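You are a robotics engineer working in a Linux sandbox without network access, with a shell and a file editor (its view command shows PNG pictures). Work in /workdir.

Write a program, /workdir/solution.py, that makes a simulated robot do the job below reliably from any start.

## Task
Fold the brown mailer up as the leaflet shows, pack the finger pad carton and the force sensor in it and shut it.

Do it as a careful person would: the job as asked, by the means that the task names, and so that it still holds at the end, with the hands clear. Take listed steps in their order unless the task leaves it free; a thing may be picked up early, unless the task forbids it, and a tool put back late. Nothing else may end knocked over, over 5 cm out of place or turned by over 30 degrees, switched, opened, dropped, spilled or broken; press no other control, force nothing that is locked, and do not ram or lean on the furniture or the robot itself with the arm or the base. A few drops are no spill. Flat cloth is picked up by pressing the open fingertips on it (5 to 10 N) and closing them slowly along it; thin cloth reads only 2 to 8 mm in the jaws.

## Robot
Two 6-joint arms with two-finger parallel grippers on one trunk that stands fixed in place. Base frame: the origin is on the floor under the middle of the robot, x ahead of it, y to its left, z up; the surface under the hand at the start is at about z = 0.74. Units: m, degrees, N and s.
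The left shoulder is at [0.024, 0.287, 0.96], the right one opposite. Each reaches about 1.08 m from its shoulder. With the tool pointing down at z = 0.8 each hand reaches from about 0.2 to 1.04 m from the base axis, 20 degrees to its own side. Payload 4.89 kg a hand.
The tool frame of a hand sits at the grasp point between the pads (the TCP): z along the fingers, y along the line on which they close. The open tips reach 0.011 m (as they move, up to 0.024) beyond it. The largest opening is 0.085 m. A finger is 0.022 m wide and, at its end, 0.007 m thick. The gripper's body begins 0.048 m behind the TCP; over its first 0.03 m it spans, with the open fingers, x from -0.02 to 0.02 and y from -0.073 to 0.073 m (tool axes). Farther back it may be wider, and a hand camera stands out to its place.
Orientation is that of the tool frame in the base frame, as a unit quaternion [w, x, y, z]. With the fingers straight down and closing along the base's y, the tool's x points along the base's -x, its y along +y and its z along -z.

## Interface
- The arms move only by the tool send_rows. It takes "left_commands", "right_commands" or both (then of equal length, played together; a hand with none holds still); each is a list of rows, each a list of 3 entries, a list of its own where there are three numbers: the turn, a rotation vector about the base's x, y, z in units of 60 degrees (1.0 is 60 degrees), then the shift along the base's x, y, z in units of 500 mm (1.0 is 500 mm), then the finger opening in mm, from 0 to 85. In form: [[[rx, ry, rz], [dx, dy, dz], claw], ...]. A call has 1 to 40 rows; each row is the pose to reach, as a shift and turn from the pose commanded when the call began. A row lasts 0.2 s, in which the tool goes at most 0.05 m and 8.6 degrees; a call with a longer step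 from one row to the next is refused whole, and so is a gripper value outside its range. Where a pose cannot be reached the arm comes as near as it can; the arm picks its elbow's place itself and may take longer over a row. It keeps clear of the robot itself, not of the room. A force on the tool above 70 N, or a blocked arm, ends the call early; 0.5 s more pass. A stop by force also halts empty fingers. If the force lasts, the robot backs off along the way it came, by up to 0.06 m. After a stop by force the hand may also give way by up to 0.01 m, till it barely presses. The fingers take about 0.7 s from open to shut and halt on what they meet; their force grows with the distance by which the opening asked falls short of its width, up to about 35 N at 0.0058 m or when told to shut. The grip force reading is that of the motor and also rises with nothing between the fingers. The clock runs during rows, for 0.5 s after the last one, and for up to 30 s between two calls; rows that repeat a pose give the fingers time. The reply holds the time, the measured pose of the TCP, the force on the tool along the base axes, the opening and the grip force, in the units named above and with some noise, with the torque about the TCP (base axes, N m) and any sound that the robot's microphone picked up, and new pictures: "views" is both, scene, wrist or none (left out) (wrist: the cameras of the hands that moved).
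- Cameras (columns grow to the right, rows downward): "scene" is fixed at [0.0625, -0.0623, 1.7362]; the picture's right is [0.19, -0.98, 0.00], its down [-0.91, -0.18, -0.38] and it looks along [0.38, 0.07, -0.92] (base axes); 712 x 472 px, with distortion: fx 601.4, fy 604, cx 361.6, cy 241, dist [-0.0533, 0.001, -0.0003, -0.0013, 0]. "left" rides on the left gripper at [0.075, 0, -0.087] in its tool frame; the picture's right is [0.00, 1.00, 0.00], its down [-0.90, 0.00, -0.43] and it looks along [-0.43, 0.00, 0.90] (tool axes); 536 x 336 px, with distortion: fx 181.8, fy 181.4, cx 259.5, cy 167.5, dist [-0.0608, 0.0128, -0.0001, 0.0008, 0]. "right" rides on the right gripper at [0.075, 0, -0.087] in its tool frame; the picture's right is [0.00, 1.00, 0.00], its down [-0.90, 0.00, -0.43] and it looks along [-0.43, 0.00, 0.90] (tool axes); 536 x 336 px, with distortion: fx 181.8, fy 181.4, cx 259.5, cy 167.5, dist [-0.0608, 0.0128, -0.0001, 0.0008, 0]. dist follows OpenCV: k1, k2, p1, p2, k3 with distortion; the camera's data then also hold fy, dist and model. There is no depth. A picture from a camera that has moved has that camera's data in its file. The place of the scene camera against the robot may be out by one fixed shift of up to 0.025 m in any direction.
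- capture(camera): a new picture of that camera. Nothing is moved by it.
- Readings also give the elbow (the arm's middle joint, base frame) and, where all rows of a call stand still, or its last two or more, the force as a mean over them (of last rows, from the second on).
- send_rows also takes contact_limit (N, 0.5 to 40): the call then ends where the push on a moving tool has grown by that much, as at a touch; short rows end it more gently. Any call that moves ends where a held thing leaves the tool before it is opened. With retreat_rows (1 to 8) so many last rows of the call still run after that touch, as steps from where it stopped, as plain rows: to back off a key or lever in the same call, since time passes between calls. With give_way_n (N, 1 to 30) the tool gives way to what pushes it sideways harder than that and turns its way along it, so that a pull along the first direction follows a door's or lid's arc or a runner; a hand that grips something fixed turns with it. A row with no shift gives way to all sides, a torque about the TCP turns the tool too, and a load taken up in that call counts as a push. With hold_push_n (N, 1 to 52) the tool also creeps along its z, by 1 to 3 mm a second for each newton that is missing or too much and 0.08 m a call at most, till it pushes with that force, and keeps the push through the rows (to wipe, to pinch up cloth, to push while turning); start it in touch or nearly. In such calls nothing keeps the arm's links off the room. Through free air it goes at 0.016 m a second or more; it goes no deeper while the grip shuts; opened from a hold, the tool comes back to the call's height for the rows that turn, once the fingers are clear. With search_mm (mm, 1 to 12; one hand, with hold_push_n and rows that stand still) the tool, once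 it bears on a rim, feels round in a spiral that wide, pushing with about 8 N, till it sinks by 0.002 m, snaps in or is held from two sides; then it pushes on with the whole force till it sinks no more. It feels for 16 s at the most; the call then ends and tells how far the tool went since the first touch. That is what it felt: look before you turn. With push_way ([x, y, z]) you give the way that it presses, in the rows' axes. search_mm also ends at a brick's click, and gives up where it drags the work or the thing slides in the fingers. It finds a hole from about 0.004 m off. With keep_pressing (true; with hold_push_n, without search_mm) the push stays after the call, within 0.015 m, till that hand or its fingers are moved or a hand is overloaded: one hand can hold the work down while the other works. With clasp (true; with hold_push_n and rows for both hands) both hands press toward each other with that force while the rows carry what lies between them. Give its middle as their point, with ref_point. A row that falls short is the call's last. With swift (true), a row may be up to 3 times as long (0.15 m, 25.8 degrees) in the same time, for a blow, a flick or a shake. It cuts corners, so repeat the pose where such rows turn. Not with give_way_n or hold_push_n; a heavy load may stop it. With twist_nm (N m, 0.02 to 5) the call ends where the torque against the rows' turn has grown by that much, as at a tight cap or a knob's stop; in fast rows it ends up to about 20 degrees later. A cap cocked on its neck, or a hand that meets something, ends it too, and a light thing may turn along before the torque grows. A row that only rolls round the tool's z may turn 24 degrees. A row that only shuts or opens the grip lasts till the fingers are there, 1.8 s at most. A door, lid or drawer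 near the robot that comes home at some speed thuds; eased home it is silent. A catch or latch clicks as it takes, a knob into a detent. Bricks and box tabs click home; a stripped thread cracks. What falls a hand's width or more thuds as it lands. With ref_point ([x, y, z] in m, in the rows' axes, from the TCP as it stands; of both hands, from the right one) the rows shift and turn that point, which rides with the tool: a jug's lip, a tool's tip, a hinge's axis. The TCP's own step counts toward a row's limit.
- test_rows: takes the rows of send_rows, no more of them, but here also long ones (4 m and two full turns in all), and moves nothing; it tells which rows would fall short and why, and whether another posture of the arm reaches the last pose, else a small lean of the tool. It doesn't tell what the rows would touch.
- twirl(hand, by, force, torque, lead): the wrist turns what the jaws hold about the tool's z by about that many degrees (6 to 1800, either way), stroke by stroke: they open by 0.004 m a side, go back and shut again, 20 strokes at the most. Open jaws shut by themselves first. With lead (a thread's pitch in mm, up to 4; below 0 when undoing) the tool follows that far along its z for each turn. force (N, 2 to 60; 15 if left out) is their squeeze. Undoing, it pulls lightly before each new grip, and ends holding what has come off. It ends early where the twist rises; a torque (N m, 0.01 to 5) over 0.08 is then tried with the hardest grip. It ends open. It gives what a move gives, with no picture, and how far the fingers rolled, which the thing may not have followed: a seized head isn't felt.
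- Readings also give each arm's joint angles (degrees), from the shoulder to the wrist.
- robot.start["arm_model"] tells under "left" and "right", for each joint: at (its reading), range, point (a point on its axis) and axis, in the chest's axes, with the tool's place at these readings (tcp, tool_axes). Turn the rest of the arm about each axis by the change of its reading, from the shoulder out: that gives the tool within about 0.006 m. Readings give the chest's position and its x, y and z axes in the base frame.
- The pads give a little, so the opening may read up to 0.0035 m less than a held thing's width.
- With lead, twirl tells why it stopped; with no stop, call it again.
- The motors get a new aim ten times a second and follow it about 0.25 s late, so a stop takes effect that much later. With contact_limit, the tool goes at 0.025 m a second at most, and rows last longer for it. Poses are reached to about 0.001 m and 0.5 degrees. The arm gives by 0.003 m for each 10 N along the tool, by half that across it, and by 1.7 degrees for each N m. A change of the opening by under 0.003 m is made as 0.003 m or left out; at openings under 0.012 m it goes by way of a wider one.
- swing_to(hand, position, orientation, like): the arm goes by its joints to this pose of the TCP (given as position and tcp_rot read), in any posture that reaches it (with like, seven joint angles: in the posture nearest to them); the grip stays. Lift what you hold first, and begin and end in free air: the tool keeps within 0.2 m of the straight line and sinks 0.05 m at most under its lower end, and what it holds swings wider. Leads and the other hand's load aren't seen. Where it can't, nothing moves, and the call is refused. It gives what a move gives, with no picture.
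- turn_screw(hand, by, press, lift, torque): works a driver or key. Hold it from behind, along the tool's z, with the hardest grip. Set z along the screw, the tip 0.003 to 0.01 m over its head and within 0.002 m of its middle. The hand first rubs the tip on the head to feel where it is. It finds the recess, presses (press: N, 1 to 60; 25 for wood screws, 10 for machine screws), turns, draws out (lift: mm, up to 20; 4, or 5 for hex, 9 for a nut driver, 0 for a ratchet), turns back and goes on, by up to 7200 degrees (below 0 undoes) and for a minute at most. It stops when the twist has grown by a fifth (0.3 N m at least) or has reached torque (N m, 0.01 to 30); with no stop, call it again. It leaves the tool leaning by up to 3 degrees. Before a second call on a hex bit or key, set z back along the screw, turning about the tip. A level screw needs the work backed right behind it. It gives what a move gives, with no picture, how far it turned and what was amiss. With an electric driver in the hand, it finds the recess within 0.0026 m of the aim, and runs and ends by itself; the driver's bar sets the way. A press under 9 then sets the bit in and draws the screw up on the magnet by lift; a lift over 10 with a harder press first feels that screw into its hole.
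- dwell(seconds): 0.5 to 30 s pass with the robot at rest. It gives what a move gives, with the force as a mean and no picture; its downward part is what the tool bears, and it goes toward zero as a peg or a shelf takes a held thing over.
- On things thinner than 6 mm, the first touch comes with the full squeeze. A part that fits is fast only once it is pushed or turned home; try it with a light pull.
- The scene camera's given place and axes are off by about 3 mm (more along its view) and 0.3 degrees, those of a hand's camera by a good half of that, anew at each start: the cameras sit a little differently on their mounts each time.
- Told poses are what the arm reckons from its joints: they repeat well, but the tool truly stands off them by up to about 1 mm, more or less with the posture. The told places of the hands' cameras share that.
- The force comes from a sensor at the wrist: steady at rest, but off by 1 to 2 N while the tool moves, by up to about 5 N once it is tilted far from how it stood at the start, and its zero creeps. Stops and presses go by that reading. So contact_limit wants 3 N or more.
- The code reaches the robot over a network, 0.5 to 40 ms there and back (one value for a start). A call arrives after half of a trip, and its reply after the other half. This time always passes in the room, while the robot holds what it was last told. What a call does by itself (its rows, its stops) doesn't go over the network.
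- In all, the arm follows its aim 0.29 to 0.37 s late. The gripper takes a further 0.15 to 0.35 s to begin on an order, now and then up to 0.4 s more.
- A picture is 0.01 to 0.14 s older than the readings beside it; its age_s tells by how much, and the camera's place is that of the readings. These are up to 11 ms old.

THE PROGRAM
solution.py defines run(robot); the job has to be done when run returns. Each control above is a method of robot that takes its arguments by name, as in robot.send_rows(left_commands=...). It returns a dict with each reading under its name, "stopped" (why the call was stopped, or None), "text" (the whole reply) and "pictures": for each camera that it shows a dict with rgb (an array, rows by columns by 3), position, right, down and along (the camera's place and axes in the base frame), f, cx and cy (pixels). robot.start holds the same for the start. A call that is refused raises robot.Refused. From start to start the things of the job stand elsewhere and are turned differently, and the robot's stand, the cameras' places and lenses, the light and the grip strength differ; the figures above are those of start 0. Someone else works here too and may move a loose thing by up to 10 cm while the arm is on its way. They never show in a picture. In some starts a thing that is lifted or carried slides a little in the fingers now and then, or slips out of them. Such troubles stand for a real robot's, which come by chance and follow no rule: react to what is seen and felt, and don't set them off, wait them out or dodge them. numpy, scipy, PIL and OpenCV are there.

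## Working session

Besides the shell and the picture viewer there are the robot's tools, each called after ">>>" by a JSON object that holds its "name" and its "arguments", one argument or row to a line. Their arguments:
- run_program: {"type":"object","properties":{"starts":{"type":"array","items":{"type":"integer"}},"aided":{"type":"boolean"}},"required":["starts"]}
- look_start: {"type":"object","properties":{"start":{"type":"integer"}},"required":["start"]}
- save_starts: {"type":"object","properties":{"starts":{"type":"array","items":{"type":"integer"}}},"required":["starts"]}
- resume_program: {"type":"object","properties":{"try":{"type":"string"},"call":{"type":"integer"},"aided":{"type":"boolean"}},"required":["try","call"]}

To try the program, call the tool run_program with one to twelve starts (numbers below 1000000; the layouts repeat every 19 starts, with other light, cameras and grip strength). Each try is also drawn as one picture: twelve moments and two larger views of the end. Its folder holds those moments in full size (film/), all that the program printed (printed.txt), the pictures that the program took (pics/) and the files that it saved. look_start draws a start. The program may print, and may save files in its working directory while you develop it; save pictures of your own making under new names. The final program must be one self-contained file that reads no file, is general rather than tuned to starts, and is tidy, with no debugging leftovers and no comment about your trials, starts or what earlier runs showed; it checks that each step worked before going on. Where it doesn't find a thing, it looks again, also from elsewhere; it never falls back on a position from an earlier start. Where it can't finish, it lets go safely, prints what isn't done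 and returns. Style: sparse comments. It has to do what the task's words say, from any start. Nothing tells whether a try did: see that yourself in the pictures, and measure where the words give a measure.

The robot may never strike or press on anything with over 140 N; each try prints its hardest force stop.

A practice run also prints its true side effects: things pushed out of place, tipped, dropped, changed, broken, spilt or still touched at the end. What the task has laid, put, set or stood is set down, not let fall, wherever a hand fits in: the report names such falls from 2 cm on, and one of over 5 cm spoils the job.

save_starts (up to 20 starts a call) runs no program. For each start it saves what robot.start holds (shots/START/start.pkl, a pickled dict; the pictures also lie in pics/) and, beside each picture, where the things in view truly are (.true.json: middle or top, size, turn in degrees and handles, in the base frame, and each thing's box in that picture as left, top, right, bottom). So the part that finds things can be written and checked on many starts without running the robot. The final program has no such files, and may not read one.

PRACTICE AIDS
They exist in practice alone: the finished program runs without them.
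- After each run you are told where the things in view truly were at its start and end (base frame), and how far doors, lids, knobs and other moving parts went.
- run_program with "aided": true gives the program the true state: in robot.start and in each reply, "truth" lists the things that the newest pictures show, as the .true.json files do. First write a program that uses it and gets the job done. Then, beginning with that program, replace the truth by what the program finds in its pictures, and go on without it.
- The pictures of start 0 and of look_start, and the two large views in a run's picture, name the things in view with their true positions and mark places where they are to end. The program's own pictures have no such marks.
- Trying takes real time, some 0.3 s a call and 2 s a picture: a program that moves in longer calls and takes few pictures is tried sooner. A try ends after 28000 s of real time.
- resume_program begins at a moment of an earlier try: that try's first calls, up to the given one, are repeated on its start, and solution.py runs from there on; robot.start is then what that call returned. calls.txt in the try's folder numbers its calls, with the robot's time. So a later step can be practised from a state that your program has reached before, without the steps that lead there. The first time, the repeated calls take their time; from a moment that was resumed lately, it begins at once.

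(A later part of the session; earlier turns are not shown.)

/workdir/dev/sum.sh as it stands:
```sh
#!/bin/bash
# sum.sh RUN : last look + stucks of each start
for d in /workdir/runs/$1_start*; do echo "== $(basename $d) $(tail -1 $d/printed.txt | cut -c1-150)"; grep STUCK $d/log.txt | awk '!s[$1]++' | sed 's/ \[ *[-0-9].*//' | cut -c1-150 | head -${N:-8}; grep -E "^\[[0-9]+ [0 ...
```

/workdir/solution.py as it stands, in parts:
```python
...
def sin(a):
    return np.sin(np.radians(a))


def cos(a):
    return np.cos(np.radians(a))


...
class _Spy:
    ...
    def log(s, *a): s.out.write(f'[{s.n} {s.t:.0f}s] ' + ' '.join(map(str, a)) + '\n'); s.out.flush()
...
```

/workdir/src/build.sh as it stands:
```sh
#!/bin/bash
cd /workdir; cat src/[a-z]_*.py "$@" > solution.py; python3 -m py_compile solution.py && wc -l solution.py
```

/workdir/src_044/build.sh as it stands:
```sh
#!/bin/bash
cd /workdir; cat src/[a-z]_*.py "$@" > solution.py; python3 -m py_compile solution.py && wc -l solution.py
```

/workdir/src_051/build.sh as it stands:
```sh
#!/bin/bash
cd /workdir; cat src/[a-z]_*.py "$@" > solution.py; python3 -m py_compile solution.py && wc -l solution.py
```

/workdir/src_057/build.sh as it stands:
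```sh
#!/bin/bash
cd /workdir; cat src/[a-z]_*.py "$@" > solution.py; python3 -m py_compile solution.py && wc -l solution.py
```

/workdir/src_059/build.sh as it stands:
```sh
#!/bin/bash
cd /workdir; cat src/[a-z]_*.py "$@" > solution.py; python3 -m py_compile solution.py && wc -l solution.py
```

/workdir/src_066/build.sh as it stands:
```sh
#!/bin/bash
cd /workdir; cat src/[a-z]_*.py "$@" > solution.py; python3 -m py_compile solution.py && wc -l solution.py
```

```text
truly, parts that move: brown mailer left lid wing turns from 90 (shut) to 0 (open) degrees: 0 at the start, -0.1 to 158.1 on the way, 92.9 at the end; brown mailer tuck flap turns from 90 (shut) to 0 (open) degrees: -0 at the start, -0 to 106.9 on the way, 88.1 at the end; brown mailer right wall top turns from 90 (shut) to 0 (open) degrees: -0 at the start, -1.4 to 94.1 on the way, 92.7 at the end; brown mailer right inner wall turns from 90 (shut) to 0 (open) degrees: -0 at the start, -0.3 to 110.8 on the way, 86.7 at the end; brown mailer lid turns from 90 (shut) to 0 (open) degrees: -0 at the start, -0.7 to 91.5 on the way, 91.5 at the end; brown mailer right outer wall turns from 90 (shut) to 0 (open) degrees: -0 at the start, -0.6 to 90.4 on the way, 89.6 at the end; brown mailer right front ear turns from 90 (shut) to 0 (open) degrees: -0 at the start, -6.3 to 155.6 on the way, 89.4 at the end; brown mailer left back ear turns from 90 (shut) to 0 (open) degrees: 0 at the start, -4.4 to 147.2 on the way, 89.4 at the end
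The mailer is folded, packed and shut.

start 121: the program ran to its end; ended at 661 s after 313 calls; force stops 0; side effects: none; picture: runs/066_start121/film.png
truly, at the start (base frame, m): brown mailer middle [0.472, 0.091, 0.741], turned -96.0 degrees; finger pad carton middle [0.645, -0.217, 0.749], turned 154.0 degrees; brown mailer inside top [0.476, 0.091, 0.743], turned -96.0 degrees; force sensor middle [0.596, 0.273, 0.749], turned 17.0 degrees; brown mailer left inner wall middle [0.493, 0.284, 0.741], turned to -0.0 degrees (shut 90.0, open 0.0); brown mailer left back ear middle [0.56, 0.192, 0.741], turned to 0.0 degrees (shut 90.0, open 0.0); brown mailer left lid wing middle [0.636, 0.179, 0.741], turned to 0.0 degrees (shut 90.0, open 0.0); brown mailer left wall top middle [0.489, 0.25, 0.741], turned to -0.0 degrees (shut 90.0, open 0.0); brown mailer left outer wall middle [0.485, 0.215, 0.741], turned to -0.0 degrees (shut 90.0, open 0.0); brown mailer right lid wing middle [0.613, -0.03, 0.741], turned to 0.0 degrees (shut 90.0, open 0.0); brown mailer right back ear middle [0.536, -0.027, 0.741], turned to 0.0 degrees (shut 90.0, open 0.0); brown mailer right inner wall middle [0.451, -0.101, 0.741], turned to -0.0 degrees (shut 90.0, open 0.0); brown mailer right wall top middle [0.454, -0.068, 0.741], turned to -0.0 degrees (shut 90.0, open 0.0); brown mailer right outer wall middle [0.458, -0.033, 0.741], turned to -0.0 degrees (shut 90.0, open 0.0); brown mailer left front ear middle [0.408, 0.209, 0.741], turned to -0.0 degrees (shut 90.0, open 0.0); brown mailer lid middle [0.625, 0.074, 0.741], turned to -0.0 degrees (shut 90.0, open 0.0)
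truly, at the end (base frame, m): brown mailer right wall top middle [0.405, -0.091, 0.804], turned to 92.7 degrees (shut 90.0, open 0.0); brown mailer left wall top middle [0.413, 0.089, 0.804], turned to 94.0 degrees (shut 90.0, open 0.0); brown mailer right outer wall middle [0.405, -0.094, 0.773], turned to 89.6 degrees (shut 90.0, open 0.0); brown mailer left outer wall middle [0.413, 0.093, 0.773], turned to 89.6 degrees (shut 90.0, open 0.0); brown mailer right lid wing middle [0.408, -0.082, 0.78], turned to 91.9 degrees (shut 90.0, open 0.0); brown mailer right inner wall middle [0.406, -0.087, 0.774], turned to 86.7 degrees (shut 90.0, open 0.0); brown mailer left lid wing middle [0.414, 0.08, 0.78], turned to 92.0 degrees (shut 90.0, open 0.0); brown mailer left inner wall middle [0.412, 0.086, 0.773], turned to 85.3 degrees (shut 90.0, open 0.0); brown mailer lid middle [0.409, -0.001, 0.802], turned to 91.5 degrees (shut 90.0, open 0.0); brown mailer back wall middle [0.455, -0.003, 0.773], turned to 91.2 degrees (shut 90.0, open 0.0); brown mailer tuck flap middle [0.365, 0.001, 0.772], turned to 88.1 degrees (shut 90.0, open 0.0); brown mailer front wall middle [0.362, 0.001, 0.773], turned to 89.2 degrees (shut 90.0, open 0.0)
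truly, parts that move: brown mailer left inner wall turns from 90 (shut) to 0 (open) degrees: -0 at the start, -5.8 to 109.8 on the way, 85.3 at the end; brown mailer left back ear turns from 90 (shut) to 0 (open) degrees: 0 at the start, -4.4 to 147.2 on the way, 89.4 at the end; brown mailer left lid wing turns from 90 (shut) to 0 (open) degrees: 0 at the start, 0 to 156.8 on the way, 92 at the end; brown mailer left wall top turns from 90 (shut) to 0 (open) degrees: -0 at the start, -5.4 to 94.1 on the way, 94 at the end; brown mailer left outer wall turns from 90 (shut) to 0 (open) degrees: -0 at the start, -3.3 to 90.4 on the way, 89.6 at the end; brown mailer right lid wing turns from 90 (shut) to 0 (open) degrees: 0 at the start, 0 to 156.6 on the way, 91.9 at the end; brown mailer right back ear turns from 90 (shut) to 0 (open) degrees: 0 at the start, -4.4 to 147.7 on the way, 89.4 at the end; brown mailer right inner wall turns from 90 (shut) to 0 (open) degrees: -0 at the start, -0 to 109.8 on the way, 86.7 at the end
The mailer is folded, packed and shut.

start 122: the program ran to its end; ended at 726 s after 355 calls; force stops 0; side effects: none; picture: runs/066_start122/film.png
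truly, at the start (base frame, m): brown mailer middle [0.497, -0.137, 0.741], turned -19.0 degrees; finger pad carton middle [0.406, -0.34, 0.749], turned -156.0 degrees; brown mailer inside top [0.498, -0.134, 0.743], turned -19.0 degrees; force sensor middle [0.467, 0.164, 0.749], turned 25.0 degrees; brown mailer tuck flap middle [0.572, 0.077, 0.741], turned to -0.0 degrees (shut 90.0, open 0.0); brown mailer lid middle [0.548, 0.009, 0.741], turned to -0.0 degrees (shut 90.0, open 0.0); brown mailer left lid wing middle [0.448, 0.042, 0.741], turned to 0.0 degrees (shut 90.0, open 0.0); brown mailer right lid wing middle [0.646, -0.027, 0.741], turned to 0.0 degrees (shut 90.0, open 0.0); brown mailer back wall middle [0.523, -0.064, 0.741], turned to -0.0 degrees (shut 90.0, open 0.0); brown mailer right front ear middle [0.576, -0.246, 0.741], turned to -0.0 degrees (shut 90.0, open 0.0); brown mailer left back ear middle [0.418, -0.029, 0.741], turned to 0.0 degrees (shut 90.0, open 0.0); brown mailer right back ear middle [0.626, -0.101, 0.741], turned to 0.0 degrees (shut 90.0, open 0.0); brown mailer left outer wall middle [0.379, -0.096, 0.741], turned to -0.0 degrees (shut 90.0, open 0.0); brown mailer right outer wall middle [0.615, -0.178, 0.741], turned to -0.0 degrees (shut 90.0, open 0.0); brown mailer right inner wall middle [0.68, -0.201, 0.741], turned to -0.0 degrees (shut 90.0, open 0.0); brown mailer front wall middle [0.472, -0.211, 0.741], turned to 0.0 degrees (shut 90.0, open 0.0)
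truly, at the end (base frame, m): brown mailer middle [0.411, -0.004, 0.741], turned -90.0 degrees; brown mailer right wall top middle [0.411, -0.094, 0.804], turned to 93.6 degrees (shut 90.0, open 0.0); brown mailer left wall top middle [0.411, 0.087, 0.804], turned to 93.6 degrees (shut 90.0, open 0.0); brown mailer right outer wall middle [0.411, -0.097, 0.773], turned to 89.6 degrees (shut 90.0, open 0.0); brown mailer left outer wall middle [0.411, 0.09, 0.773], turned to 89.6 degrees (shut 90.0, open 0.0); brown mailer right lid wing middle [0.413, -0.085, 0.78], turned to 91.5 degrees (shut 90.0, open 0.0); brown mailer right inner wall middle [0.411, -0.09, 0.773], turned to 85.8 degrees (shut 90.0, open 0.0); brown mailer left lid wing middle [0.414, 0.078, 0.78], turned to 91.9 degrees (shut 90.0, open 0.0); brown mailer left inner wall middle [0.411, 0.083, 0.773], turned to 85.7 degrees (shut 90.0, open 0.0); brown mailer lid middle [0.412, -0.004, 0.802], turned to 91.5 degrees (shut 90.0, open 0.0); brown mailer tuck flap middle [0.367, -0.003, 0.772], turned to 88.1 degrees (shut 90.0, open 0.0); brown mailer front wall middle [0.364, -0.003, 0.773], turned to 89.2 degrees (shut 90.0, open 0.0); brown mailer back wall middle [0.457, -0.004, 0.773], turned to 91.2 degrees (shut 90.0, open 0.0)
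truly, parts that move: brown mailer tuck flap turns from 90 (shut) to 0 (open) degrees: -0 at the start, -0 to 106.8 on the way, 88.1 at the end; brown mailer lid turns from 90 (shut) to 0 (open) degrees: -0 at the start, -0.9 to 91.5 on the way, 91.5 at the end; brown mailer left lid wing turns from 90 (shut) to 0 (open) degrees: 0 at the start, 0 to 156.9 on the way, 91.9 at the end; brown mailer right lid wing turns from 90 (shut) to 0 (open) degrees: 0 at the start, 0 to 155.8 on the way, 91.5 at the end; brown mailer back wall turns from 90 (shut) to 0 (open) degrees: -0 at the start, -0.7 to 137.6 on the way, 91.2 at the end; brown mailer right front ear turns from 90 (shut) to 0 (open) degrees: -0 at the start, -6.7 to 157 on the way, 89.4 at the end; brown mailer left back ear turns from 90 (shut) to 0 (open) degrees: 0 at the start, -1.1 to 145.5 on the way, 89.4 at the end; brown mailer right back ear turns from 90 (shut) to 0 (open) degrees: 0 at the start, -4.2 to 147 on the way, 89.4 at the end
The mailer is folded, packed and shut.

start 123: the program ran to its end; ended at 653 s after 316 calls; force stops 0; side effects: none; picture: runs/066_start123/film.png
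truly, at the start (base frame, m): brown mailer middle [0.482, -0.079, 0.741], turned -77.0 degrees; finger pad carton middle [0.653, -0.235, 0.749], turned -155.0 degrees; brown mailer inside top [0.485, -0.078, 0.743], turned -77.0 degrees; force sensor middle [0.59, 0.217, 0.749], turned -120.0 degrees; brown mailer left lid wing middle [0.609, 0.057, 0.741], turned to 0.0 degrees (shut 90.0, open 0.0); brown mailer right inner wall middle [0.524, -0.268, 0.741], turned to -0.0 degrees (shut 90.0, open 0.0); brown mailer left back ear middle [0.532, 0.045, 0.741], turned to 0.0 degrees (shut 90.0, open 0.0); brown mailer right wall top middle [0.516, -0.235, 0.741], turned to -0.0 degrees (shut 90.0, open 0.0); leaflet middle [0.918, 0.021, 0.873], turned -92.0 degrees; brown mailer left inner wall middle [0.439, 0.111, 0.741], turned to -0.0 degrees (shut 90.0, open 0.0); brown mailer right outer wall middle [0.509, -0.201, 0.741], turned to -0.0 degrees (shut 90.0, open 0.0); brown mailer tuck flap middle [0.703, -0.029, 0.741], turned to -0.0 degrees (shut 90.0, open 0.0); brown mailer right back ear middle [0.58, -0.17, 0.741], turned to 0.0 degrees (shut 90.0, open 0.0); brown mailer left wall top middle [0.447, 0.077, 0.741], turned to -0.0 degrees (shut 90.0, open 0.0); brown mailer lid middle [0.632, -0.045, 0.741], turned to -0.0 degrees (shut 90.0, open 0.0); brown mailer left outer wall middle [0.454, 0.043, 0.741], turned to -0.0 degrees (shut 90.0, open 0.0)
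truly, at the end (base frame, m): brown mailer right wall top middle [0.423, -0.091, 0.804], turned to 93.1 degrees (shut 90.0, open 0.0); brown mailer left wall top middle [0.424, 0.089, 0.804], turned to 94.0 degrees (shut 90.0, open 0.0); brown mailer right outer wall middle [0.423, -0.095, 0.773], turned to 89.6 degrees (shut 90.0, open 0.0); brown mailer left outer wall middle [0.424, 0.092, 0.773], turned to 89.6 degrees (shut 90.0, open 0.0); brown mailer right lid wing middle [0.425, -0.082, 0.78], turned to 91.5 degrees (shut 90.0, open 0.0); brown mailer right inner wall middle [0.423, -0.087, 0.773], turned to 86.3 degrees (shut 90.0, open 0.0); brown mailer left lid wing middle [0.426, 0.081, 0.78], turned to 91.1 degrees (shut 90.0, open 0.0); brown mailer left inner wall middle [0.424, 0.085, 0.773], turned to 85.4 degrees (shut 90.0, open 0.0); brown mailer lid middle [0.424, -0.001, 0.802], turned to 91.5 degrees (shut 90.0, open 0.0); brown mailer tuck flap middle [0.38, -0.001, 0.772], turned to 88.1 degrees (shut 90.0, open 0.0); brown mailer front wall middle [0.377, -0.001, 0.773], turned to 89.2 degrees (shut 90.0, open 0.0); brown mailer back wall middle [0.469, -0.001, 0.773], turned to 91.2 degrees (shut 90.0, open 0.0)
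truly, parts that move: brown mailer left lid wing turns from 90 (shut) to 0 (open) degrees: 0 at the start, 0 to 156.1 on the way, 91.1 at the end; brown mailer right inner wall turns from 90 (shut) to 0 (open) degrees: -0 at the start, -0 to 110 on the way, 86.3 at the end; brown mailer left back ear turns from 90 (shut) to 0 (open) degrees: 0 at the start, -2.1 to 146.3 on the way, 89.4 at the end; brown mailer right wall top turns from 90 (shut) to 0 (open) degrees: -0 at the start, -1.4 to 98.3 on the way, 93.1 at the end; brown mailer left inner wall turns from 90 (shut) to 0 (open) degrees: -0 at the start, -5.9 to 109.4 on the way, 85.4 at the end; brown mailer right outer wall turns from 90 (shut) to 0 (open) degrees: -0 at the start, -0.7 to 90.4 on the way, 89.6 at the end; brown mailer tuck flap turns from 90 (shut) to 0 (open) degrees: -0 at the start, -0 to 110.1 on the way, 88.1 at the end; brown mailer right back ear turns from 90 (shut) to 0 (open) degrees: 0 at the start, -4.1 to 147.1 on the way, 89.4 at the end
The mailer is folded, packed and shut.
```

```bash
cd /workdir; W=170 dev/sum.sh 066
```

```text
== 066_start112 The mailer is folded, packed and shut.
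[334 690s] ERR [-0.1 -1.7 -0. ] z-0 t0 bw=91.2 fw=89.2 liw=85.2 llw=92.0 low=89.6 lwt=94.1 l=91.5 riw=86.0 rlw=90.2 row=89.6 rwt=93.3 tf=88.1
== 066_start113 The mailer is folded, packed and shut.
[311 659s] ERR [ 0.2 -0.6 -0.3] z-0 t0 bw=91.2 fw=89.2 liw=85.2 llw=91.6 low=89.6 lwt=94.1 l=91.5 riw=86.0 rlw=90.9 row=89.6 rwt=93.4 tf=88.1
== 066_start114 The mailer is folded, packed and shut.
[351 696s] ERR [ 0.7 -0.7 -0. ] z-0 t0 bw=91.2 fw=89.2 liw=85.2 llw=91.1 low=89.6 lwt=94.1 l=91.5 riw=86.6 rlw=90.7 row=89.6 rwt=92.8 tf=88.1
== 066_start115 The mailer is folded, packed and shut.
[345 710s] ERR [ 0.1  0.3 -0.1] z-0 t0 bw=91.2 fw=89.2 liw=85.4 llw=90.6 low=89.6 lwt=94.0 l=91.5 riw=86.3 rlw=91.4 row=89.6 rwt=93.1 tf=88.1
== 066_start116 The mailer is folded, packed and shut.
[243 503s] STUCK put_in: the left hand lost its grip
[359 724s] ERR [-0.5 -1.  -0.2] z-0 t0 bw=91.2 fw=89.2 liw=86.5 llw=92.1 low=89.6 lwt=92.8 l=91.5 riw=85.9 rlw=91.1 row=89.6 rwt=93.5 tf=88.1
== 066_start117 The mailer is folded, packed and shut.
[348 714s] ERR [ 0.7  1.  -0.2] z-0 t0 bw=91.2 fw=89.2 liw=85.2 llw=90.0 low=89.6 lwt=94.2 l=91.5 riw=86.9 rlw=90.7 row=89.6 rwt=92.5 tf=88.1
== 066_start118 The mailer is folded, packed and shut.
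[358 716s] ERR [1.2 1.1 0.2] z-0 t0 bw=91.2 fw=89.2 liw=85.1 llw=90.7 low=89.6 lwt=94.2 l=91.5 riw=86.6 rlw=91.3 row=89.6 rwt=92.7 tf=88.1
== 066_start119 The mailer is folded, packed and shut.
[355 711s] ERR [0.1 0.8 0.1] z-0 t0 bw=91.2 fw=89.2 liw=85.5 llw=92.0 low=89.6 lwt=93.8 l=91.5 riw=86.7 rlw=92.1 row=89.6 rwt=92.7 tf=88.1
== 066_start120 The mailer is folded, packed and shut.
[379 744s] ERR [-1.1 -1.4 -0.5] z-0 t0 bw=91.2 fw=89.2 liw=85.2 llw=92.9 low=89.6 lwt=94.1 l=91.5 riw=86.7 rlw=90.8 row=89.6 rwt=92.7 tf=88.1
== 066_start121 The mailer is folded, packed and shut.
[313 660s] ERR [-0.7  0.4  0.3] z-0 t0 bw=91.2 fw=89.2 liw=85.3 llw=92.0 low=89.6 lwt=94.0 l=91.5 riw=86.7 rlw=91.9 row=89.6 rwt=92.7 tf=88.1
== 066_start122 The mailer is folded, packed and shut.
[355 725s] ERR [-0.5  0.6  0.3] z-0 t0 bw=91.2 fw=89.2 liw=85.7 llw=91.9 low=89.6 lwt=93.6 l=91.5 riw=85.8 rlw=91.5 row=89.6 rwt=93.6 tf=88.1
== 066_start123 The mailer is folded, packed and shut.
[316 653s] ERR [0.3 0.4 0.3] z-0 t0 bw=91.2 fw=89.2 liw=85.4 llw=91.1 low=89.6 lwt=94.0 l=91.5 riw=86.3 rlw=91.5 row=89.6 rwt=93.1 tf=88.1
```

```bash
cd /workdir && for d in runs/066_start*; do python3 - $d <<'E'
import sys, re, json, numpy as np
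d = sys.argv[1]; L = open(d + '/log.txt').read().split('\n')
k = next(i for i, l in enumerate(L) if '> fold_tuck' in l)
st = [s for s in map(json.loads, open(d + '/states.txt')) if s['step'].startswith('fold_tuck')][0]['shape']
out = []
for n in ('fs', 'fpc'):
    l = [l for l in L[:k] if f'find {n} ' in l][-1]
    v = [np.array(x.split(), float) for x in re.findall(r'\[([^\]s]*)\]', l)]
    p = v[0][:2] - (v[1] if len(v) > 1 else 0) - (st['x'], st['y']); a = np.radians(-st['yaw'])
    out.append(f"{n} ({p[0]*np.cos(a)-p[1]*np.sin(a):.0f},{p[0]*np.sin(a)+p[1]*np.cos(a):.0f}) " + l[l.find('tilt'):][:16])
print(d[-3:], *out)
E
done; src/build.sh; python3 -m pyflakes solution.py 2>&1 | head; awk 'length>120' solution.py | head; grep -nE "print|open\(|truth|#" solution.py | cut -c1-150
```

```text
112 fs (-47,3) tilt 0 z 0.752 fpc (34,1) tilt 0 z 0.752
113 fs (-47,1) tilt 0 z 0.752 fpc (33,4) tilt 0 z 0.752
114 fs (-46,3) tilt 0 z 0.752 fpc (34,2) tilt 0 z 0.752
115 fs (-47,4) tilt 0 z 0.752 fpc (33,1) tilt 0 z 0.752
116 fs (-47,4) tilt 0 z 0.752 fpc (36,5) tilt 0 z 0.752
117 fs (-45,2) tilt 0 z 0.752 fpc (33,2) tilt 0 z 0.752
118 fs (-47,3) tilt 0 z 0.752 fpc (36,2) tilt 0 z 0.752
119 fs (-47,4) tilt 0 z 0.752 fpc (33,1) tilt 0 z 0.752
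120 fs (-46,4) tilt 0 z 0.752 fpc (33,5) tilt 0 z 0.752
121 fs (-47,5) tilt 0 z 0.752 fpc (33,2) tilt 0 z 0.752
122 fs (-47,5) tilt 0 z 0.752 fpc (35,4) tilt 0 z 0.752
123 fs (-46,5) tilt 0 z 0.752 fpc (33,5) tilt 0 z 0.752
1448 solution.py
python3.13: No module named pyflakes
59:# ---------------------------------------------------------------- the mailer
133:def footprint(x, y, yaw):
137:# ---------------------------------------------------------------- seeing
319:# ---------------------------------------------------------------- the two items
404:# ---------------------------------------------------------------- moving
577:# ---------------------------------------------------------------- the job
640:        x, y = footprint(shape['x'], shape['y'], shape['yaw']).mean(0)
691:        # The last choice leaves out the scene camera, to which an arm in the way looks like table.
728:    # Items
794:        return np.vstack([footprint(*pose) for pose in path] +
822:    # Laying the blank square in front of the robot
934:    # The front wall, which then serves as a handle
1020:    # The back wall, raised by the lid with the left fingers as a bar
1071:    # The ears
1079:            # Nothing holds the back wall: only a low push far out on its ear leaves it standing.
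1111:    # The side walls, rolled over the ears
1234:    # Packing
1295:    # The lid
1392:    # Keeping going
1446:            print(f'Gave up: {trouble}. Not done: {", ".join(step[0] for step in steps[k:])}.')
1448:    print('The mailer is folded, packed and shut.')
```

```bash
cd /workdir && cp solution.py final_b.py
```

```text
(no output)
```

>>> {"name": "run_program", "arguments": {
  "starts": [124,125,126,127,128,129,130,131,132,133,134,135]
}}

```text
start 124: the program ran to its end; ended at 662 s after 336 calls; force stops 0; side effects: none; picture: runs/067_start124/film.png
truly, at the start (base frame, m): brown mailer middle [0.461, 0.027, 0.741], turned -125.0 degrees; finger pad carton middle [0.597, -0.273, 0.749], turned -7.0 degrees; brown mailer inside top [0.464, 0.025, 0.743], turned -125.0 degrees; force sensor middle [0.329, 0.274, 0.749], turned 161.0 degrees; brown mailer right lid wing middle [0.528, -0.147, 0.741], turned to 0.0 degrees (shut 90.0, open 0.0); brown mailer right back ear middle [0.461, -0.107, 0.741], turned to 0.0 degrees (shut 90.0, open 0.0); brown mailer lid middle [0.588, -0.061, 0.741], turned to -0.0 degrees (shut 90.0, open 0.0); brown mailer tuck flap middle [0.648, -0.102, 0.741], turned to -0.0 degrees (shut 90.0, open 0.0); brown mailer left inner wall middle [0.571, 0.186, 0.741], turned to -0.0 degrees (shut 90.0, open 0.0); brown mailer back wall middle [0.525, -0.018, 0.741], turned to -0.0 degrees (shut 90.0, open 0.0); brown mailer right wall top middle [0.37, -0.105, 0.741], turned to -0.0 degrees (shut 90.0, open 0.0); brown mailer right outer wall middle [0.39, -0.076, 0.741], turned to -0.0 degrees (shut 90.0, open 0.0); brown mailer right inner wall middle [0.351, -0.133, 0.741], turned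 to -0.0 degrees (shut 90.0, open 0.0); brown mailer left wall top middle [0.552, 0.158, 0.741], turned to -0.0 degrees (shut 90.0, open 0.0); brown mailer left outer wall middle [0.532, 0.13, 0.741], turned to -0.0 degrees (shut 90.0, open 0.0); brown mailer left back ear middle [0.586, 0.074, 0.741], turned to 0.0 degrees (shut 90.0, open 0.0)
truly, at the end (base frame, m): brown mailer middle [0.421, 0.0, 0.741], turned -91.0 degrees; brown mailer right wall top middle [0.418, -0.09, 0.804], turned to 93.5 degrees (shut 90.0, open 0.0); brown mailer left wall top middle [0.423, 0.09, 0.804], turned to 94.0 degrees (shut 90.0, open 0.0); brown mailer right outer wall middle [0.418, -0.094, 0.773], turned to 89.6 degrees (shut 90.0, open 0.0); brown mailer left outer wall middle [0.423, 0.093, 0.773], turned to 89.6 degrees (shut 90.0, open 0.0); brown mailer right lid wing middle [0.421, -0.082, 0.78], turned to 91.4 degrees (shut 90.0, open 0.0); brown mailer right inner wall middle [0.418, -0.087, 0.773], turned to 85.9 degrees (shut 90.0, open 0.0); brown mailer left lid wing middle [0.425, 0.081, 0.78], turned to 90.9 degrees (shut 90.0, open 0.0); brown mailer left inner wall middle [0.423, 0.086, 0.773], turned to 85.3 degrees (shut 90.0, open 0.0); brown mailer lid middle [0.421, 0.0, 0.802], turned to 91.5 degrees (shut 90.0, open 0.0); brown mailer back wall middle [0.467, -0.001, 0.773], turned to 91.2 degrees (shut 90.0, open 0.0); brown mailer tuck flap middle [0.377, 0.001, 0.772], turned to 88.1 degrees (shut 90.0, open 0.0); brown mailer front wall middle [0.374, 0.001, 0.773], turned to 89.2 degrees (shut 90.0, open 0.0)
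truly, parts that move: brown mailer right lid wing turns from 90 (shut) to 0 (open) degrees: 0 at the start, 0 to 156.4 on the way, 91.4 at the end; brown mailer right back ear turns from 90 (shut) to 0 (open) degrees: 0 at the start, -4.2 to 147.8 on the way, 89.4 at the end; brown mailer lid turns from 90 (shut) to 0 (open) degrees: -0 at the start, -1 to 91.5 on the way, 91.5 at the end; brown mailer tuck flap turns from 90 (shut) to 0 (open) degrees: -0 at the start, -0 to 107.1 on the way, 88.1 at the end; brown mailer left inner wall turns from 90 (shut) to 0 (open) degrees: -0 at the start, -5.4 to 110.4 on the way, 85.3 at the end; brown mailer back wall turns from 90 (shut) to 0 (open) degrees: -0 at the start, -1.2 to 137.6 on the way, 91.2 at the end; brown mailer right wall top turns from 90 (shut) to 0 (open) degrees: -0 at the start, -1.4 to 97.9 on the way, 93.5 at the end; brown mailer right outer wall turns from 90 (shut) to 0 (open) degrees: -0 at the start, -0.8 to 90.4 on the way, 89.6 at the end
The mailer is folded, packed and shut.

start 125: the program ran to its end; ended at 730 s after 390 calls; force stops 0; side effects: none; picture: runs/067_start125/film.png
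truly, at the start (base frame, m): brown mailer middle [0.531, -0.106, 0.741], turned -11.0 degrees; finger pad carton middle [0.483, -0.358, 0.749], turned -108.0 degrees; brown mailer inside top [0.532, -0.102, 0.743], turned -11.0 degrees; force sensor middle [0.519, 0.28, 0.749], turned -84.0 degrees; brown mailer tuck flap middle [0.574, 0.117, 0.741], turned to -0.0 degrees (shut 90.0, open 0.0); brown mailer lid middle [0.56, 0.046, 0.741], turned to -0.0 degrees (shut 90.0, open 0.0); brown mailer left lid wing middle [0.457, 0.065, 0.741], turned to 0.0 degrees (shut 90.0, open 0.0); brown mailer back wall middle [0.546, -0.029, 0.741], turned to -0.0 degrees (shut 90.0, open 0.0); brown mailer right lid wing middle [0.663, 0.025, 0.741], turned to 0.0 degrees (shut 90.0, open 0.0); brown mailer left back ear middle [0.437, -0.01, 0.741], turned to 0.0 degrees (shut 90.0, open 0.0); brown mailer front wall middle [0.516, -0.182, 0.741], turned to 0.0 degrees (shut 90.0, open 0.0); brown mailer right front ear middle [0.624, -0.202, 0.741], turned to -0.0 degrees (shut 90.0, open 0.0); brown mailer right back ear middle [0.654, -0.051, 0.741], turned to 0.0 degrees (shut 90.0, open 0.0); brown mailer left front ear middle [0.408, -0.16, 0.741], turned to -0.0 degrees (shut 90.0, open 0.0); brown mailer right outer wall middle [0.654, -0.129, 0.741], turned to -0.0 degrees (shut 90.0, open 0.0); brown mailer left outer wall middle [0.408, -0.082, 0.741], turned to -0.0 degrees (shut 90.0, open 0.0)
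truly, at the end (base frame, m): brown mailer left wall top middle [0.428, 0.084, 0.804], turned to 94.2 degrees (shut 90.0, open 0.0); brown mailer right wall top middle [0.415, -0.096, 0.804], turned to 93.3 degrees (shut 90.0, open 0.0); brown mailer left outer wall middle [0.428, 0.088, 0.773], turned to 89.6 degrees (shut 90.0, open 0.0); brown mailer right outer wall middle [0.415, -0.099, 0.773], turned to 89.6 degrees (shut 90.0, open 0.0); brown mailer left lid wing middle [0.429, 0.075, 0.78], turned to 93.6 degrees (shut 90.0, open 0.0); brown mailer left inner wall middle [0.427, 0.081, 0.773], turned to 85.2 degrees (shut 90.0, open 0.0); brown mailer right lid wing middle [0.418, -0.088, 0.78], turned to 89.1 degrees (shut 90.0, open 0.0); brown mailer right inner wall middle [0.416, -0.092, 0.773], turned to 86.1 degrees (shut 90.0, open 0.0); brown mailer lid middle [0.422, -0.006, 0.802], turned to 91.5 degrees (shut 90.0, open 0.0); brown mailer front wall middle [0.375, -0.002, 0.773], turned to 89.2 degrees (shut 90.0, open 0.0); brown mailer back wall middle [0.467, -0.009, 0.773], turned to 91.2 degrees (shut 90.0, open 0.0)
truly, parts that move: brown mailer tuck flap turns from 90 (shut) to 0 (open) degrees: -0 at the start, -0 to 115.3 on the way, 88.1 at the end; brown mailer lid turns from 90 (shut) to 0 (open) degrees: -0 at the start, -1.3 to 91.5 on the way, 91.5 at the end; brown mailer left lid wing turns from 90 (shut) to 0 (open) degrees: 0 at the start, 0 to 159.3 on the way, 93.6 at the end; brown mailer back wall turns from 90 (shut) to 0 (open) degrees: -0 at the start, -1.1 to 91.2 on the way, 91.2 at the end; brown mailer right lid wing turns from 90 (shut) to 0 (open) degrees: 0 at the start, 0 to 154.7 on the way, 89.1 at the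 end; brown mailer left back ear turns from 90 (shut) to 0 (open) degrees: 0 at the start, -4.3 to 148.3 on the way, 89.4 at the end; brown mailer front wall turns from 90 (shut) to 0 (open) degrees: 0 at the start, 0 to 138.5 on the way, 89.2 at the end; brown mailer right front ear turns from 90 (shut) to 0 (open) degrees: -0 at the start, -5.2 to 157.6 on the way, 89.4 at the end
The mailer is folded, packed and shut.

start 126: the program ran to its end; ended at 675 s after 324 calls; force stops 0; side effects: none; picture: runs/067_start126/film.png
truly, at the start (base frame, m): brown mailer middle [0.544, -0.073, 0.741], turned -63.0 degrees; finger pad carton middle [0.476, -0.302, 0.749], turned -92.0 degrees; brown mailer inside top [0.548, -0.071, 0.743], turned -63.0 degrees; force sensor middle [0.63, 0.203, 0.749], turned 156.0 degrees; brown mailer left back ear middle [0.562, 0.06, 0.741], turned to 0.0 degrees (shut 90.0, open 0.0); brown mailer left inner wall middle [0.456, 0.099, 0.741], turned to -0.0 degrees (shut 90.0, open 0.0); brown mailer left wall top middle [0.471, 0.069, 0.741], turned to -0.0 degrees (shut 90.0, open 0.0); brown mailer left lid wing middle [0.633, 0.09, 0.741], turned to 0.0 degrees (shut 90.0, open 0.0); brown mailer left outer wall middle [0.487, 0.038, 0.741], turned to -0.0 degrees (shut 90.0, open 0.0); brown mailer right inner wall middle [0.633, -0.246, 0.741], turned to -0.0 degrees (shut 90.0, open 0.0); brown mailer right wall top middle [0.617, -0.215, 0.741], turned to -0.0 degrees (shut 90.0, open 0.0); brown mailer back wall middle [0.614, -0.037, 0.741], turned to -0.0 degrees (shut 90.0, open 0.0); brown mailer left front ear middle [0.426, -0.01, 0.741], turned to -0.0 degrees (shut 90.0, open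 0.0); brown mailer right front ear middle [0.526, -0.206, 0.741], turned to -0.0 degrees (shut 90.0, open 0.0); brown mailer right outer wall middle [0.601, -0.184, 0.741], turned to -0.0 degrees (shut 90.0, open 0.0); brown mailer lid middle [0.682, -0.003, 0.741], turned to -0.0 degrees (shut 90.0, open 0.0)
truly, at the end (base frame, m): brown mailer middle [0.474, -0.006, 0.741], turned -91.0 degrees; brown mailer left wall top middle [0.475, 0.084, 0.804], turned to 94.1 degrees (shut 90.0, open 0.0); brown mailer right wall top middle [0.473, -0.096, 0.804], turned to 93.0 degrees (shut 90.0, open 0.0); brown mailer left outer wall middle [0.475, 0.087, 0.773], turned to 89.6 degrees (shut 90.0, open 0.0); brown mailer right outer wall middle [0.473, -0.1, 0.773], turned to 89.6 degrees (shut 90.0, open 0.0); brown mailer right lid wing middle [0.475, -0.088, 0.78], turned to 90.7 degrees (shut 90.0, open 0.0); brown mailer left lid wing middle [0.477, 0.075, 0.78], turned to 91.8 degrees (shut 90.0, open 0.0); brown mailer left inner wall middle [0.475, 0.08, 0.773], turned to 85.2 degrees (shut 90.0, open 0.0); brown mailer right inner wall middle [0.473, -0.093, 0.773], turned to 86.3 degrees (shut 90.0, open 0.0); brown mailer lid middle [0.475, -0.006, 0.802], turned to 91.5 degrees (shut 90.0, open 0.0); brown mailer tuck flap middle [0.43, -0.006, 0.772], turned to 88.1 degrees (shut 90.0, open 0.0); brown mailer front wall middle [0.427, -0.006, 0.773], turned to 89.2 degrees (shut 90.0, open 0.0); brown mailer back wall middle [0.52, -0.007, 0.773], turned to 91.2 degrees (shut 90.0, open 0.0)
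truly, parts that move: brown mailer left back ear turns from 90 (shut) to 0 (open) degrees: 0 at the start, -4.3 to 147.8 on the way, 89.4 at the end; brown mailer left inner wall turns from 90 (shut) to 0 (open) degrees: -0 at the start, -3.9 to 110.5 on the way, 85.2 at the end; brown mailer left wall top turns from 90 (shut) to 0 (open) degrees: -0 at the start, -3.5 to 97.8 on the way, 94.1 at the end; brown mailer left lid wing turns from 90 (shut) to 0 (open) degrees: 0 at the start, -0.1 to 156.4 on the way, 91.8 at the end; brown mailer left outer wall turns from 90 (shut) to 0 (open) degrees: -0 at the start, -2.3 to 90.4 on the way, 89.6 at the end; brown mailer right inner wall turns from 90 (shut) to 0 (open) degrees: -0 at the start, -0 to 109.5 on the way, 86.3 at the end; brown mailer right wall top turns from 90 (shut) to 0 (open) degrees: -0 at the start, -1.4 to 94.3 on the way, 93 at the end; brown mailer back wall turns from 90 (shut) to 0 (open) degrees: -0 at the start, -0.9 to 91.2 on the way, 91.2 at the end
The mailer is folded, packed and shut.

start 127: the program ran to its end; ended at 701 s after 352 calls; force stops 0; side effects: none; picture: runs/067_start127/film.png
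truly, at the start (base frame, m): brown mailer middle [0.534, -0.009, 0.741], turned 118.0 degrees; finger pad carton middle [0.42, -0.347, 0.749], turned -6.0 degrees; brown mailer inside top [0.53, -0.011, 0.743], turned 118.0 degrees; force sensor middle [0.428, 0.228, 0.749], turned -7.0 degrees; brown mailer right front ear middle [0.548, 0.124, 0.741], turned to -0.0 degrees (shut 90.0, open 0.0); brown mailer front wall middle [0.602, 0.028, 0.741], turned to 0.0 degrees (shut 90.0, open 0.0); brown mailer right outer wall middle [0.474, 0.101, 0.741], turned to -0.0 degrees (shut 90.0, open 0.0); brown mailer right wall top middle [0.458, 0.131, 0.741], turned to -0.0 degrees (shut 90.0, open 0.0); brown mailer right inner wall middle [0.441, 0.161, 0.741], turned to -0.0 degrees (shut 90.0, open 0.0); brown mailer left inner wall middle [0.626, -0.18, 0.741], turned to -0.0 degrees (shut 90.0, open 0.0); brown mailer right back ear middle [0.414, 0.051, 0.741], turned to 0.0 degrees (shut 90.0, open 0.0); brown mailer left wall top middle [0.609, -0.15, 0.741], turned to -0.0 degrees (shut 90.0, open 0.0); brown mailer left front ear middle [0.653, -0.07, 0.741], turned to -0.0 degrees (shut 90.0, open 0.0); brown mailer left outer wall middle [0.593, -0.119, 0.741], turned to -0.0 degrees (shut 90.0, open 0.0); brown mailer back wall middle [0.465, -0.046, 0.741], turned to -0.0 degrees (shut 90.0, open 0.0); brown mailer left back ear middle [0.519, -0.142, 0.741], turned to 0.0 degrees (shut 90.0, open 0.0)
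truly, at the end (base frame, m): brown mailer middle [0.415, -0.009, 0.741], turned -93.0 degrees; brown mailer left wall top middle [0.42, 0.081, 0.804], turned to 93.7 degrees (shut 90.0, open 0.0); brown mailer right wall top middle [0.409, -0.099, 0.804], turned to 93.0 degrees (shut 90.0, open 0.0); brown mailer left outer wall middle [0.42, 0.084, 0.773], turned to 89.6 degrees (shut 90.0, open 0.0); brown mailer right outer wall middle [0.409, -0.102, 0.773], turned to 89.6 degrees (shut 90.0, open 0.0); brown mailer right lid wing middle [0.412, -0.091, 0.78], turned to 90.7 degrees (shut 90.0, open 0.0); brown mailer left lid wing middle [0.422, 0.072, 0.78], turned to 91.9 degrees (shut 90.0, open 0.0); brown mailer left inner wall middle [0.42, 0.077, 0.773], turned to 85.6 degrees (shut 90.0, open 0.0); brown mailer right inner wall middle [0.41, -0.095, 0.773], turned to 86.3 degrees (shut 90.0, open 0.0); brown mailer lid middle [0.415, -0.009, 0.802], turned to 91.5 degrees (shut 90.0, open 0.0); brown mailer tuck flap middle [0.371, -0.006, 0.772], turned to 88.1 degrees (shut 90.0, open 0.0); brown mailer front wall middle [0.368, -0.006, 0.773], turned to 89.2 degrees (shut 90.0, open 0.0); brown mailer back wall middle [0.46, -0.012, 0.773], turned to 91.2 degrees (shut 90.0, open 0.0)
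truly, parts that move: brown mailer right front ear turns from 90 (shut) to 0 (open) degrees: -0 at the start, -5.6 to 157.4 on the way, 89.4 at the end; brown mailer front wall turns from 90 (shut) to 0 (open) degrees: 0 at the start, 0 to 138.8 on the way, 89.2 at the end; brown mailer right outer wall turns from 90 (shut) to 0 (open) degrees: -0 at the start, -0.5 to 90.4 on the way, 89.6 at the end; brown mailer right wall top turns from 90 (shut) to 0 (open) degrees: -0 at the start, -1.4 to 94.1 on the way, 93 at the end; brown mailer right inner wall turns from 90 (shut) to 0 (open) degrees: -0 at the start, -0 to 109.7 on the way, 86.3 at the end; brown mailer left inner wall turns from 90 (shut) to 0 (open) degrees: -0 at the start, -3.2 to 110.7 on the way, 85.6 at the end; brown mailer right back ear turns from 90 (shut) to 0 (open) degrees: 0 at the start, -4.5 to 146.3 on the way, 89.4 at the end; brown mailer left wall top turns from 90 (shut) to 0 (open) degrees: -0 at the start, -2.7 to 94 on the way, 93.7 at the end
The mailer is folded, packed and shut.

start 128: the program ran to its end; ended at 669 s after 338 calls; force stops 0; side effects: none; picture: runs/067_start128/film.png
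truly, at the start (base frame, m): brown mailer middle [0.385, -0.097, 0.741], turned -98.0 degrees; finger pad carton middle [0.488, -0.315, 0.749], turned -12.0 degrees; brown mailer inside top [0.389, -0.097, 0.743], turned -98.0 degrees; force sensor middle [0.512, 0.138, 0.749], turned -30.0 degrees; brown mailer right lid wing middle [0.523, -0.221, 0.741], turned to 0.0 degrees (shut 90.0, open 0.0); brown mailer right back ear middle [0.446, -0.216, 0.741], turned to 0.0 degrees (shut 90.0, open 0.0); brown mailer right inner wall middle [0.359, -0.289, 0.741], turned to -0.0 degrees (shut 90.0, open 0.0); brown mailer right wall top middle [0.364, -0.255, 0.741], turned to -0.0 degrees (shut 90.0, open 0.0); brown mailer left lid wing middle [0.552, -0.014, 0.741], turned to 0.0 degrees (shut 90.0, open 0.0); brown mailer left back ear middle [0.476, 0.002, 0.741], turned to 0.0 degrees (shut 90.0, open 0.0); brown mailer left inner wall middle [0.411, 0.095, 0.741], turned to -0.0 degrees (shut 90.0, open 0.0); brown mailer left wall top middle [0.407, 0.062, 0.741], turned to -0.0 degrees (shut 90.0, open 0.0); brown mailer right outer wall middle [0.368, -0.221, 0.741], turned to -0.0 degrees (shut 90.0, open 0.0); brown mailer tuck flap middle [0.61, -0.127, 0.741], turned to -0.0 degrees (shut 90.0, open 0.0); brown mailer left outer wall middle [0.402, 0.027, 0.741], turned to -0.0 degrees (shut 90.0, open 0.0); brown mailer lid middle [0.538, -0.117, 0.741], turned to -0.0 degrees (shut 90.0, open 0.0)
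truly, at the end (base frame, m): brown mailer left wall top middle [0.434, 0.084, 0.804], turned to 94.2 degrees (shut 90.0, open 0.0); brown mailer right wall top middle [0.425, -0.096, 0.804], turned to 93.1 degrees (shut 90.0, open 0.0); brown mailer left outer wall middle [0.434, 0.088, 0.773], turned to 89.6 degrees (shut 90.0, open 0.0); brown mailer right outer wall middle [0.424, -0.099, 0.773], turned to 89.6 degrees (shut 90.0, open 0.0); brown mailer left lid wing middle [0.435, 0.076, 0.78], turned to 91.4 degrees (shut 90.0, open 0.0); brown mailer right lid wing middle [0.427, -0.087, 0.78], turned to 90.9 degrees (shut 90.0, open 0.0); brown mailer left inner wall middle [0.433, 0.081, 0.773], turned to 85.2 degrees (shut 90.0, open 0.0); brown mailer right inner wall middle [0.425, -0.092, 0.773], turned to 86.3 degrees (shut 90.0, open 0.0); brown mailer lid middle [0.429, -0.006, 0.802], turned to 91.5 degrees (shut 90.0, open 0.0); brown mailer tuck flap middle [0.385, -0.003, 0.772], turned to 88.1 degrees (shut 90.0, open 0.0); brown mailer front wall middle [0.382, -0.003, 0.773], turned to 89.2 degrees (shut 90.0, open 0.0); brown mailer back wall middle [0.475, -0.008, 0.773], turned to 91.2 degrees (shut 90.0, open 0.0); leaflet middle [0.79, -0.082, 0.873], turned -96.0 degrees
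truly, parts that move: brown mailer right lid wing turns from 90 (shut) to 0 (open) degrees: 0 at the start, 0 to 157.1 on the way, 90.9 at the end; brown mailer right back ear turns from 90 (shut) to 0 (open) degrees: 0 at the start, -4.1 to 144.8 on the way, 89.4 at the end; brown mailer right inner wall turns from 90 (shut) to 0 (open) degrees: -0 at the start, -0 to 110.1 on the way, 86.3 at the end; brown mailer right wall top turns from 90 (shut) to 0 (open) degrees: -0 at the start, -1.3 to 94.2 on the way, 93.1 at the end; brown mailer left lid wing turns from 90 (shut) to 0 (open) degrees: 0 at the start, 0 to 157.4 on the way, 91.4 at the end; brown mailer left back ear turns from 90 (shut) to 0 (open) degrees: 0 at the start, -4.1 to 146.8 on the way, 89.4 at the end; brown mailer left inner wall turns from 90 (shut) to 0 (open) degrees: -0 at the start, -6 to 109.6 on the way, 85.2 at the end; brown mailer left wall top turns from 90 (shut) to 0 (open) degrees: -0 at the start, -5.5 to 94.5 on the way, 94.2 at the end
The mailer is folded, packed and shut.

start 129: the program ran to its end; ended at 699 s after 340 calls; force stops 0; side effects: none; picture: runs/067_start129/film.png
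truly, at the start (base frame, m): brown mailer middle [0.517, 0.167, 0.741], turned -112.0 degrees; finger pad carton middle [0.588, -0.102, 0.749], turned -30.0 degrees; brown mailer inside top [0.52, 0.166, 0.743], turned -112.0 degrees; force sensor middle [0.558, 0.434, 0.749], turned -85.0 degrees; brown mailer left inner wall middle [0.588, 0.347, 0.741], turned to -0.0 degrees (shut 90.0, open 0.0); brown mailer left wall top middle [0.576, 0.316, 0.741], turned to -0.0 degrees (shut 90.0, open 0.0); brown mailer right lid wing middle [0.621, 0.013, 0.741], turned to 0.0 degrees (shut 90.0, open 0.0); brown mailer right back ear middle [0.547, 0.036, 0.741], turned to 0.0 degrees (shut 90.0, open 0.0); brown mailer right inner wall middle [0.445, -0.013, 0.741], turned to -0.0 degrees (shut 90.0, open 0.0); brown mailer right wall top middle [0.458, 0.019, 0.741], turned to -0.0 degrees (shut 90.0, open 0.0); brown mailer right outer wall middle [0.47, 0.051, 0.741], turned to -0.0 degrees (shut 90.0, open 0.0); brown mailer left outer wall middle [0.563, 0.283, 0.741], turned to -0.0 degrees (shut 90.0, open 0.0); brown mailer left front ear middle [0.487, 0.298, 0.741], turned to -0.0 degrees (shut 90.0, open 0.0); brown mailer lid middle [0.66, 0.11, 0.741], turned to -0.0 degrees (shut 90.0, open 0.0); brown mailer back wall middle [0.589, 0.138, 0.741], turned to -0.0 degrees (shut 90.0, open 0.0); brown mailer right front ear middle [0.405, 0.093, 0.741], turned to -0.0 degrees (shut 90.0, open 0.0)
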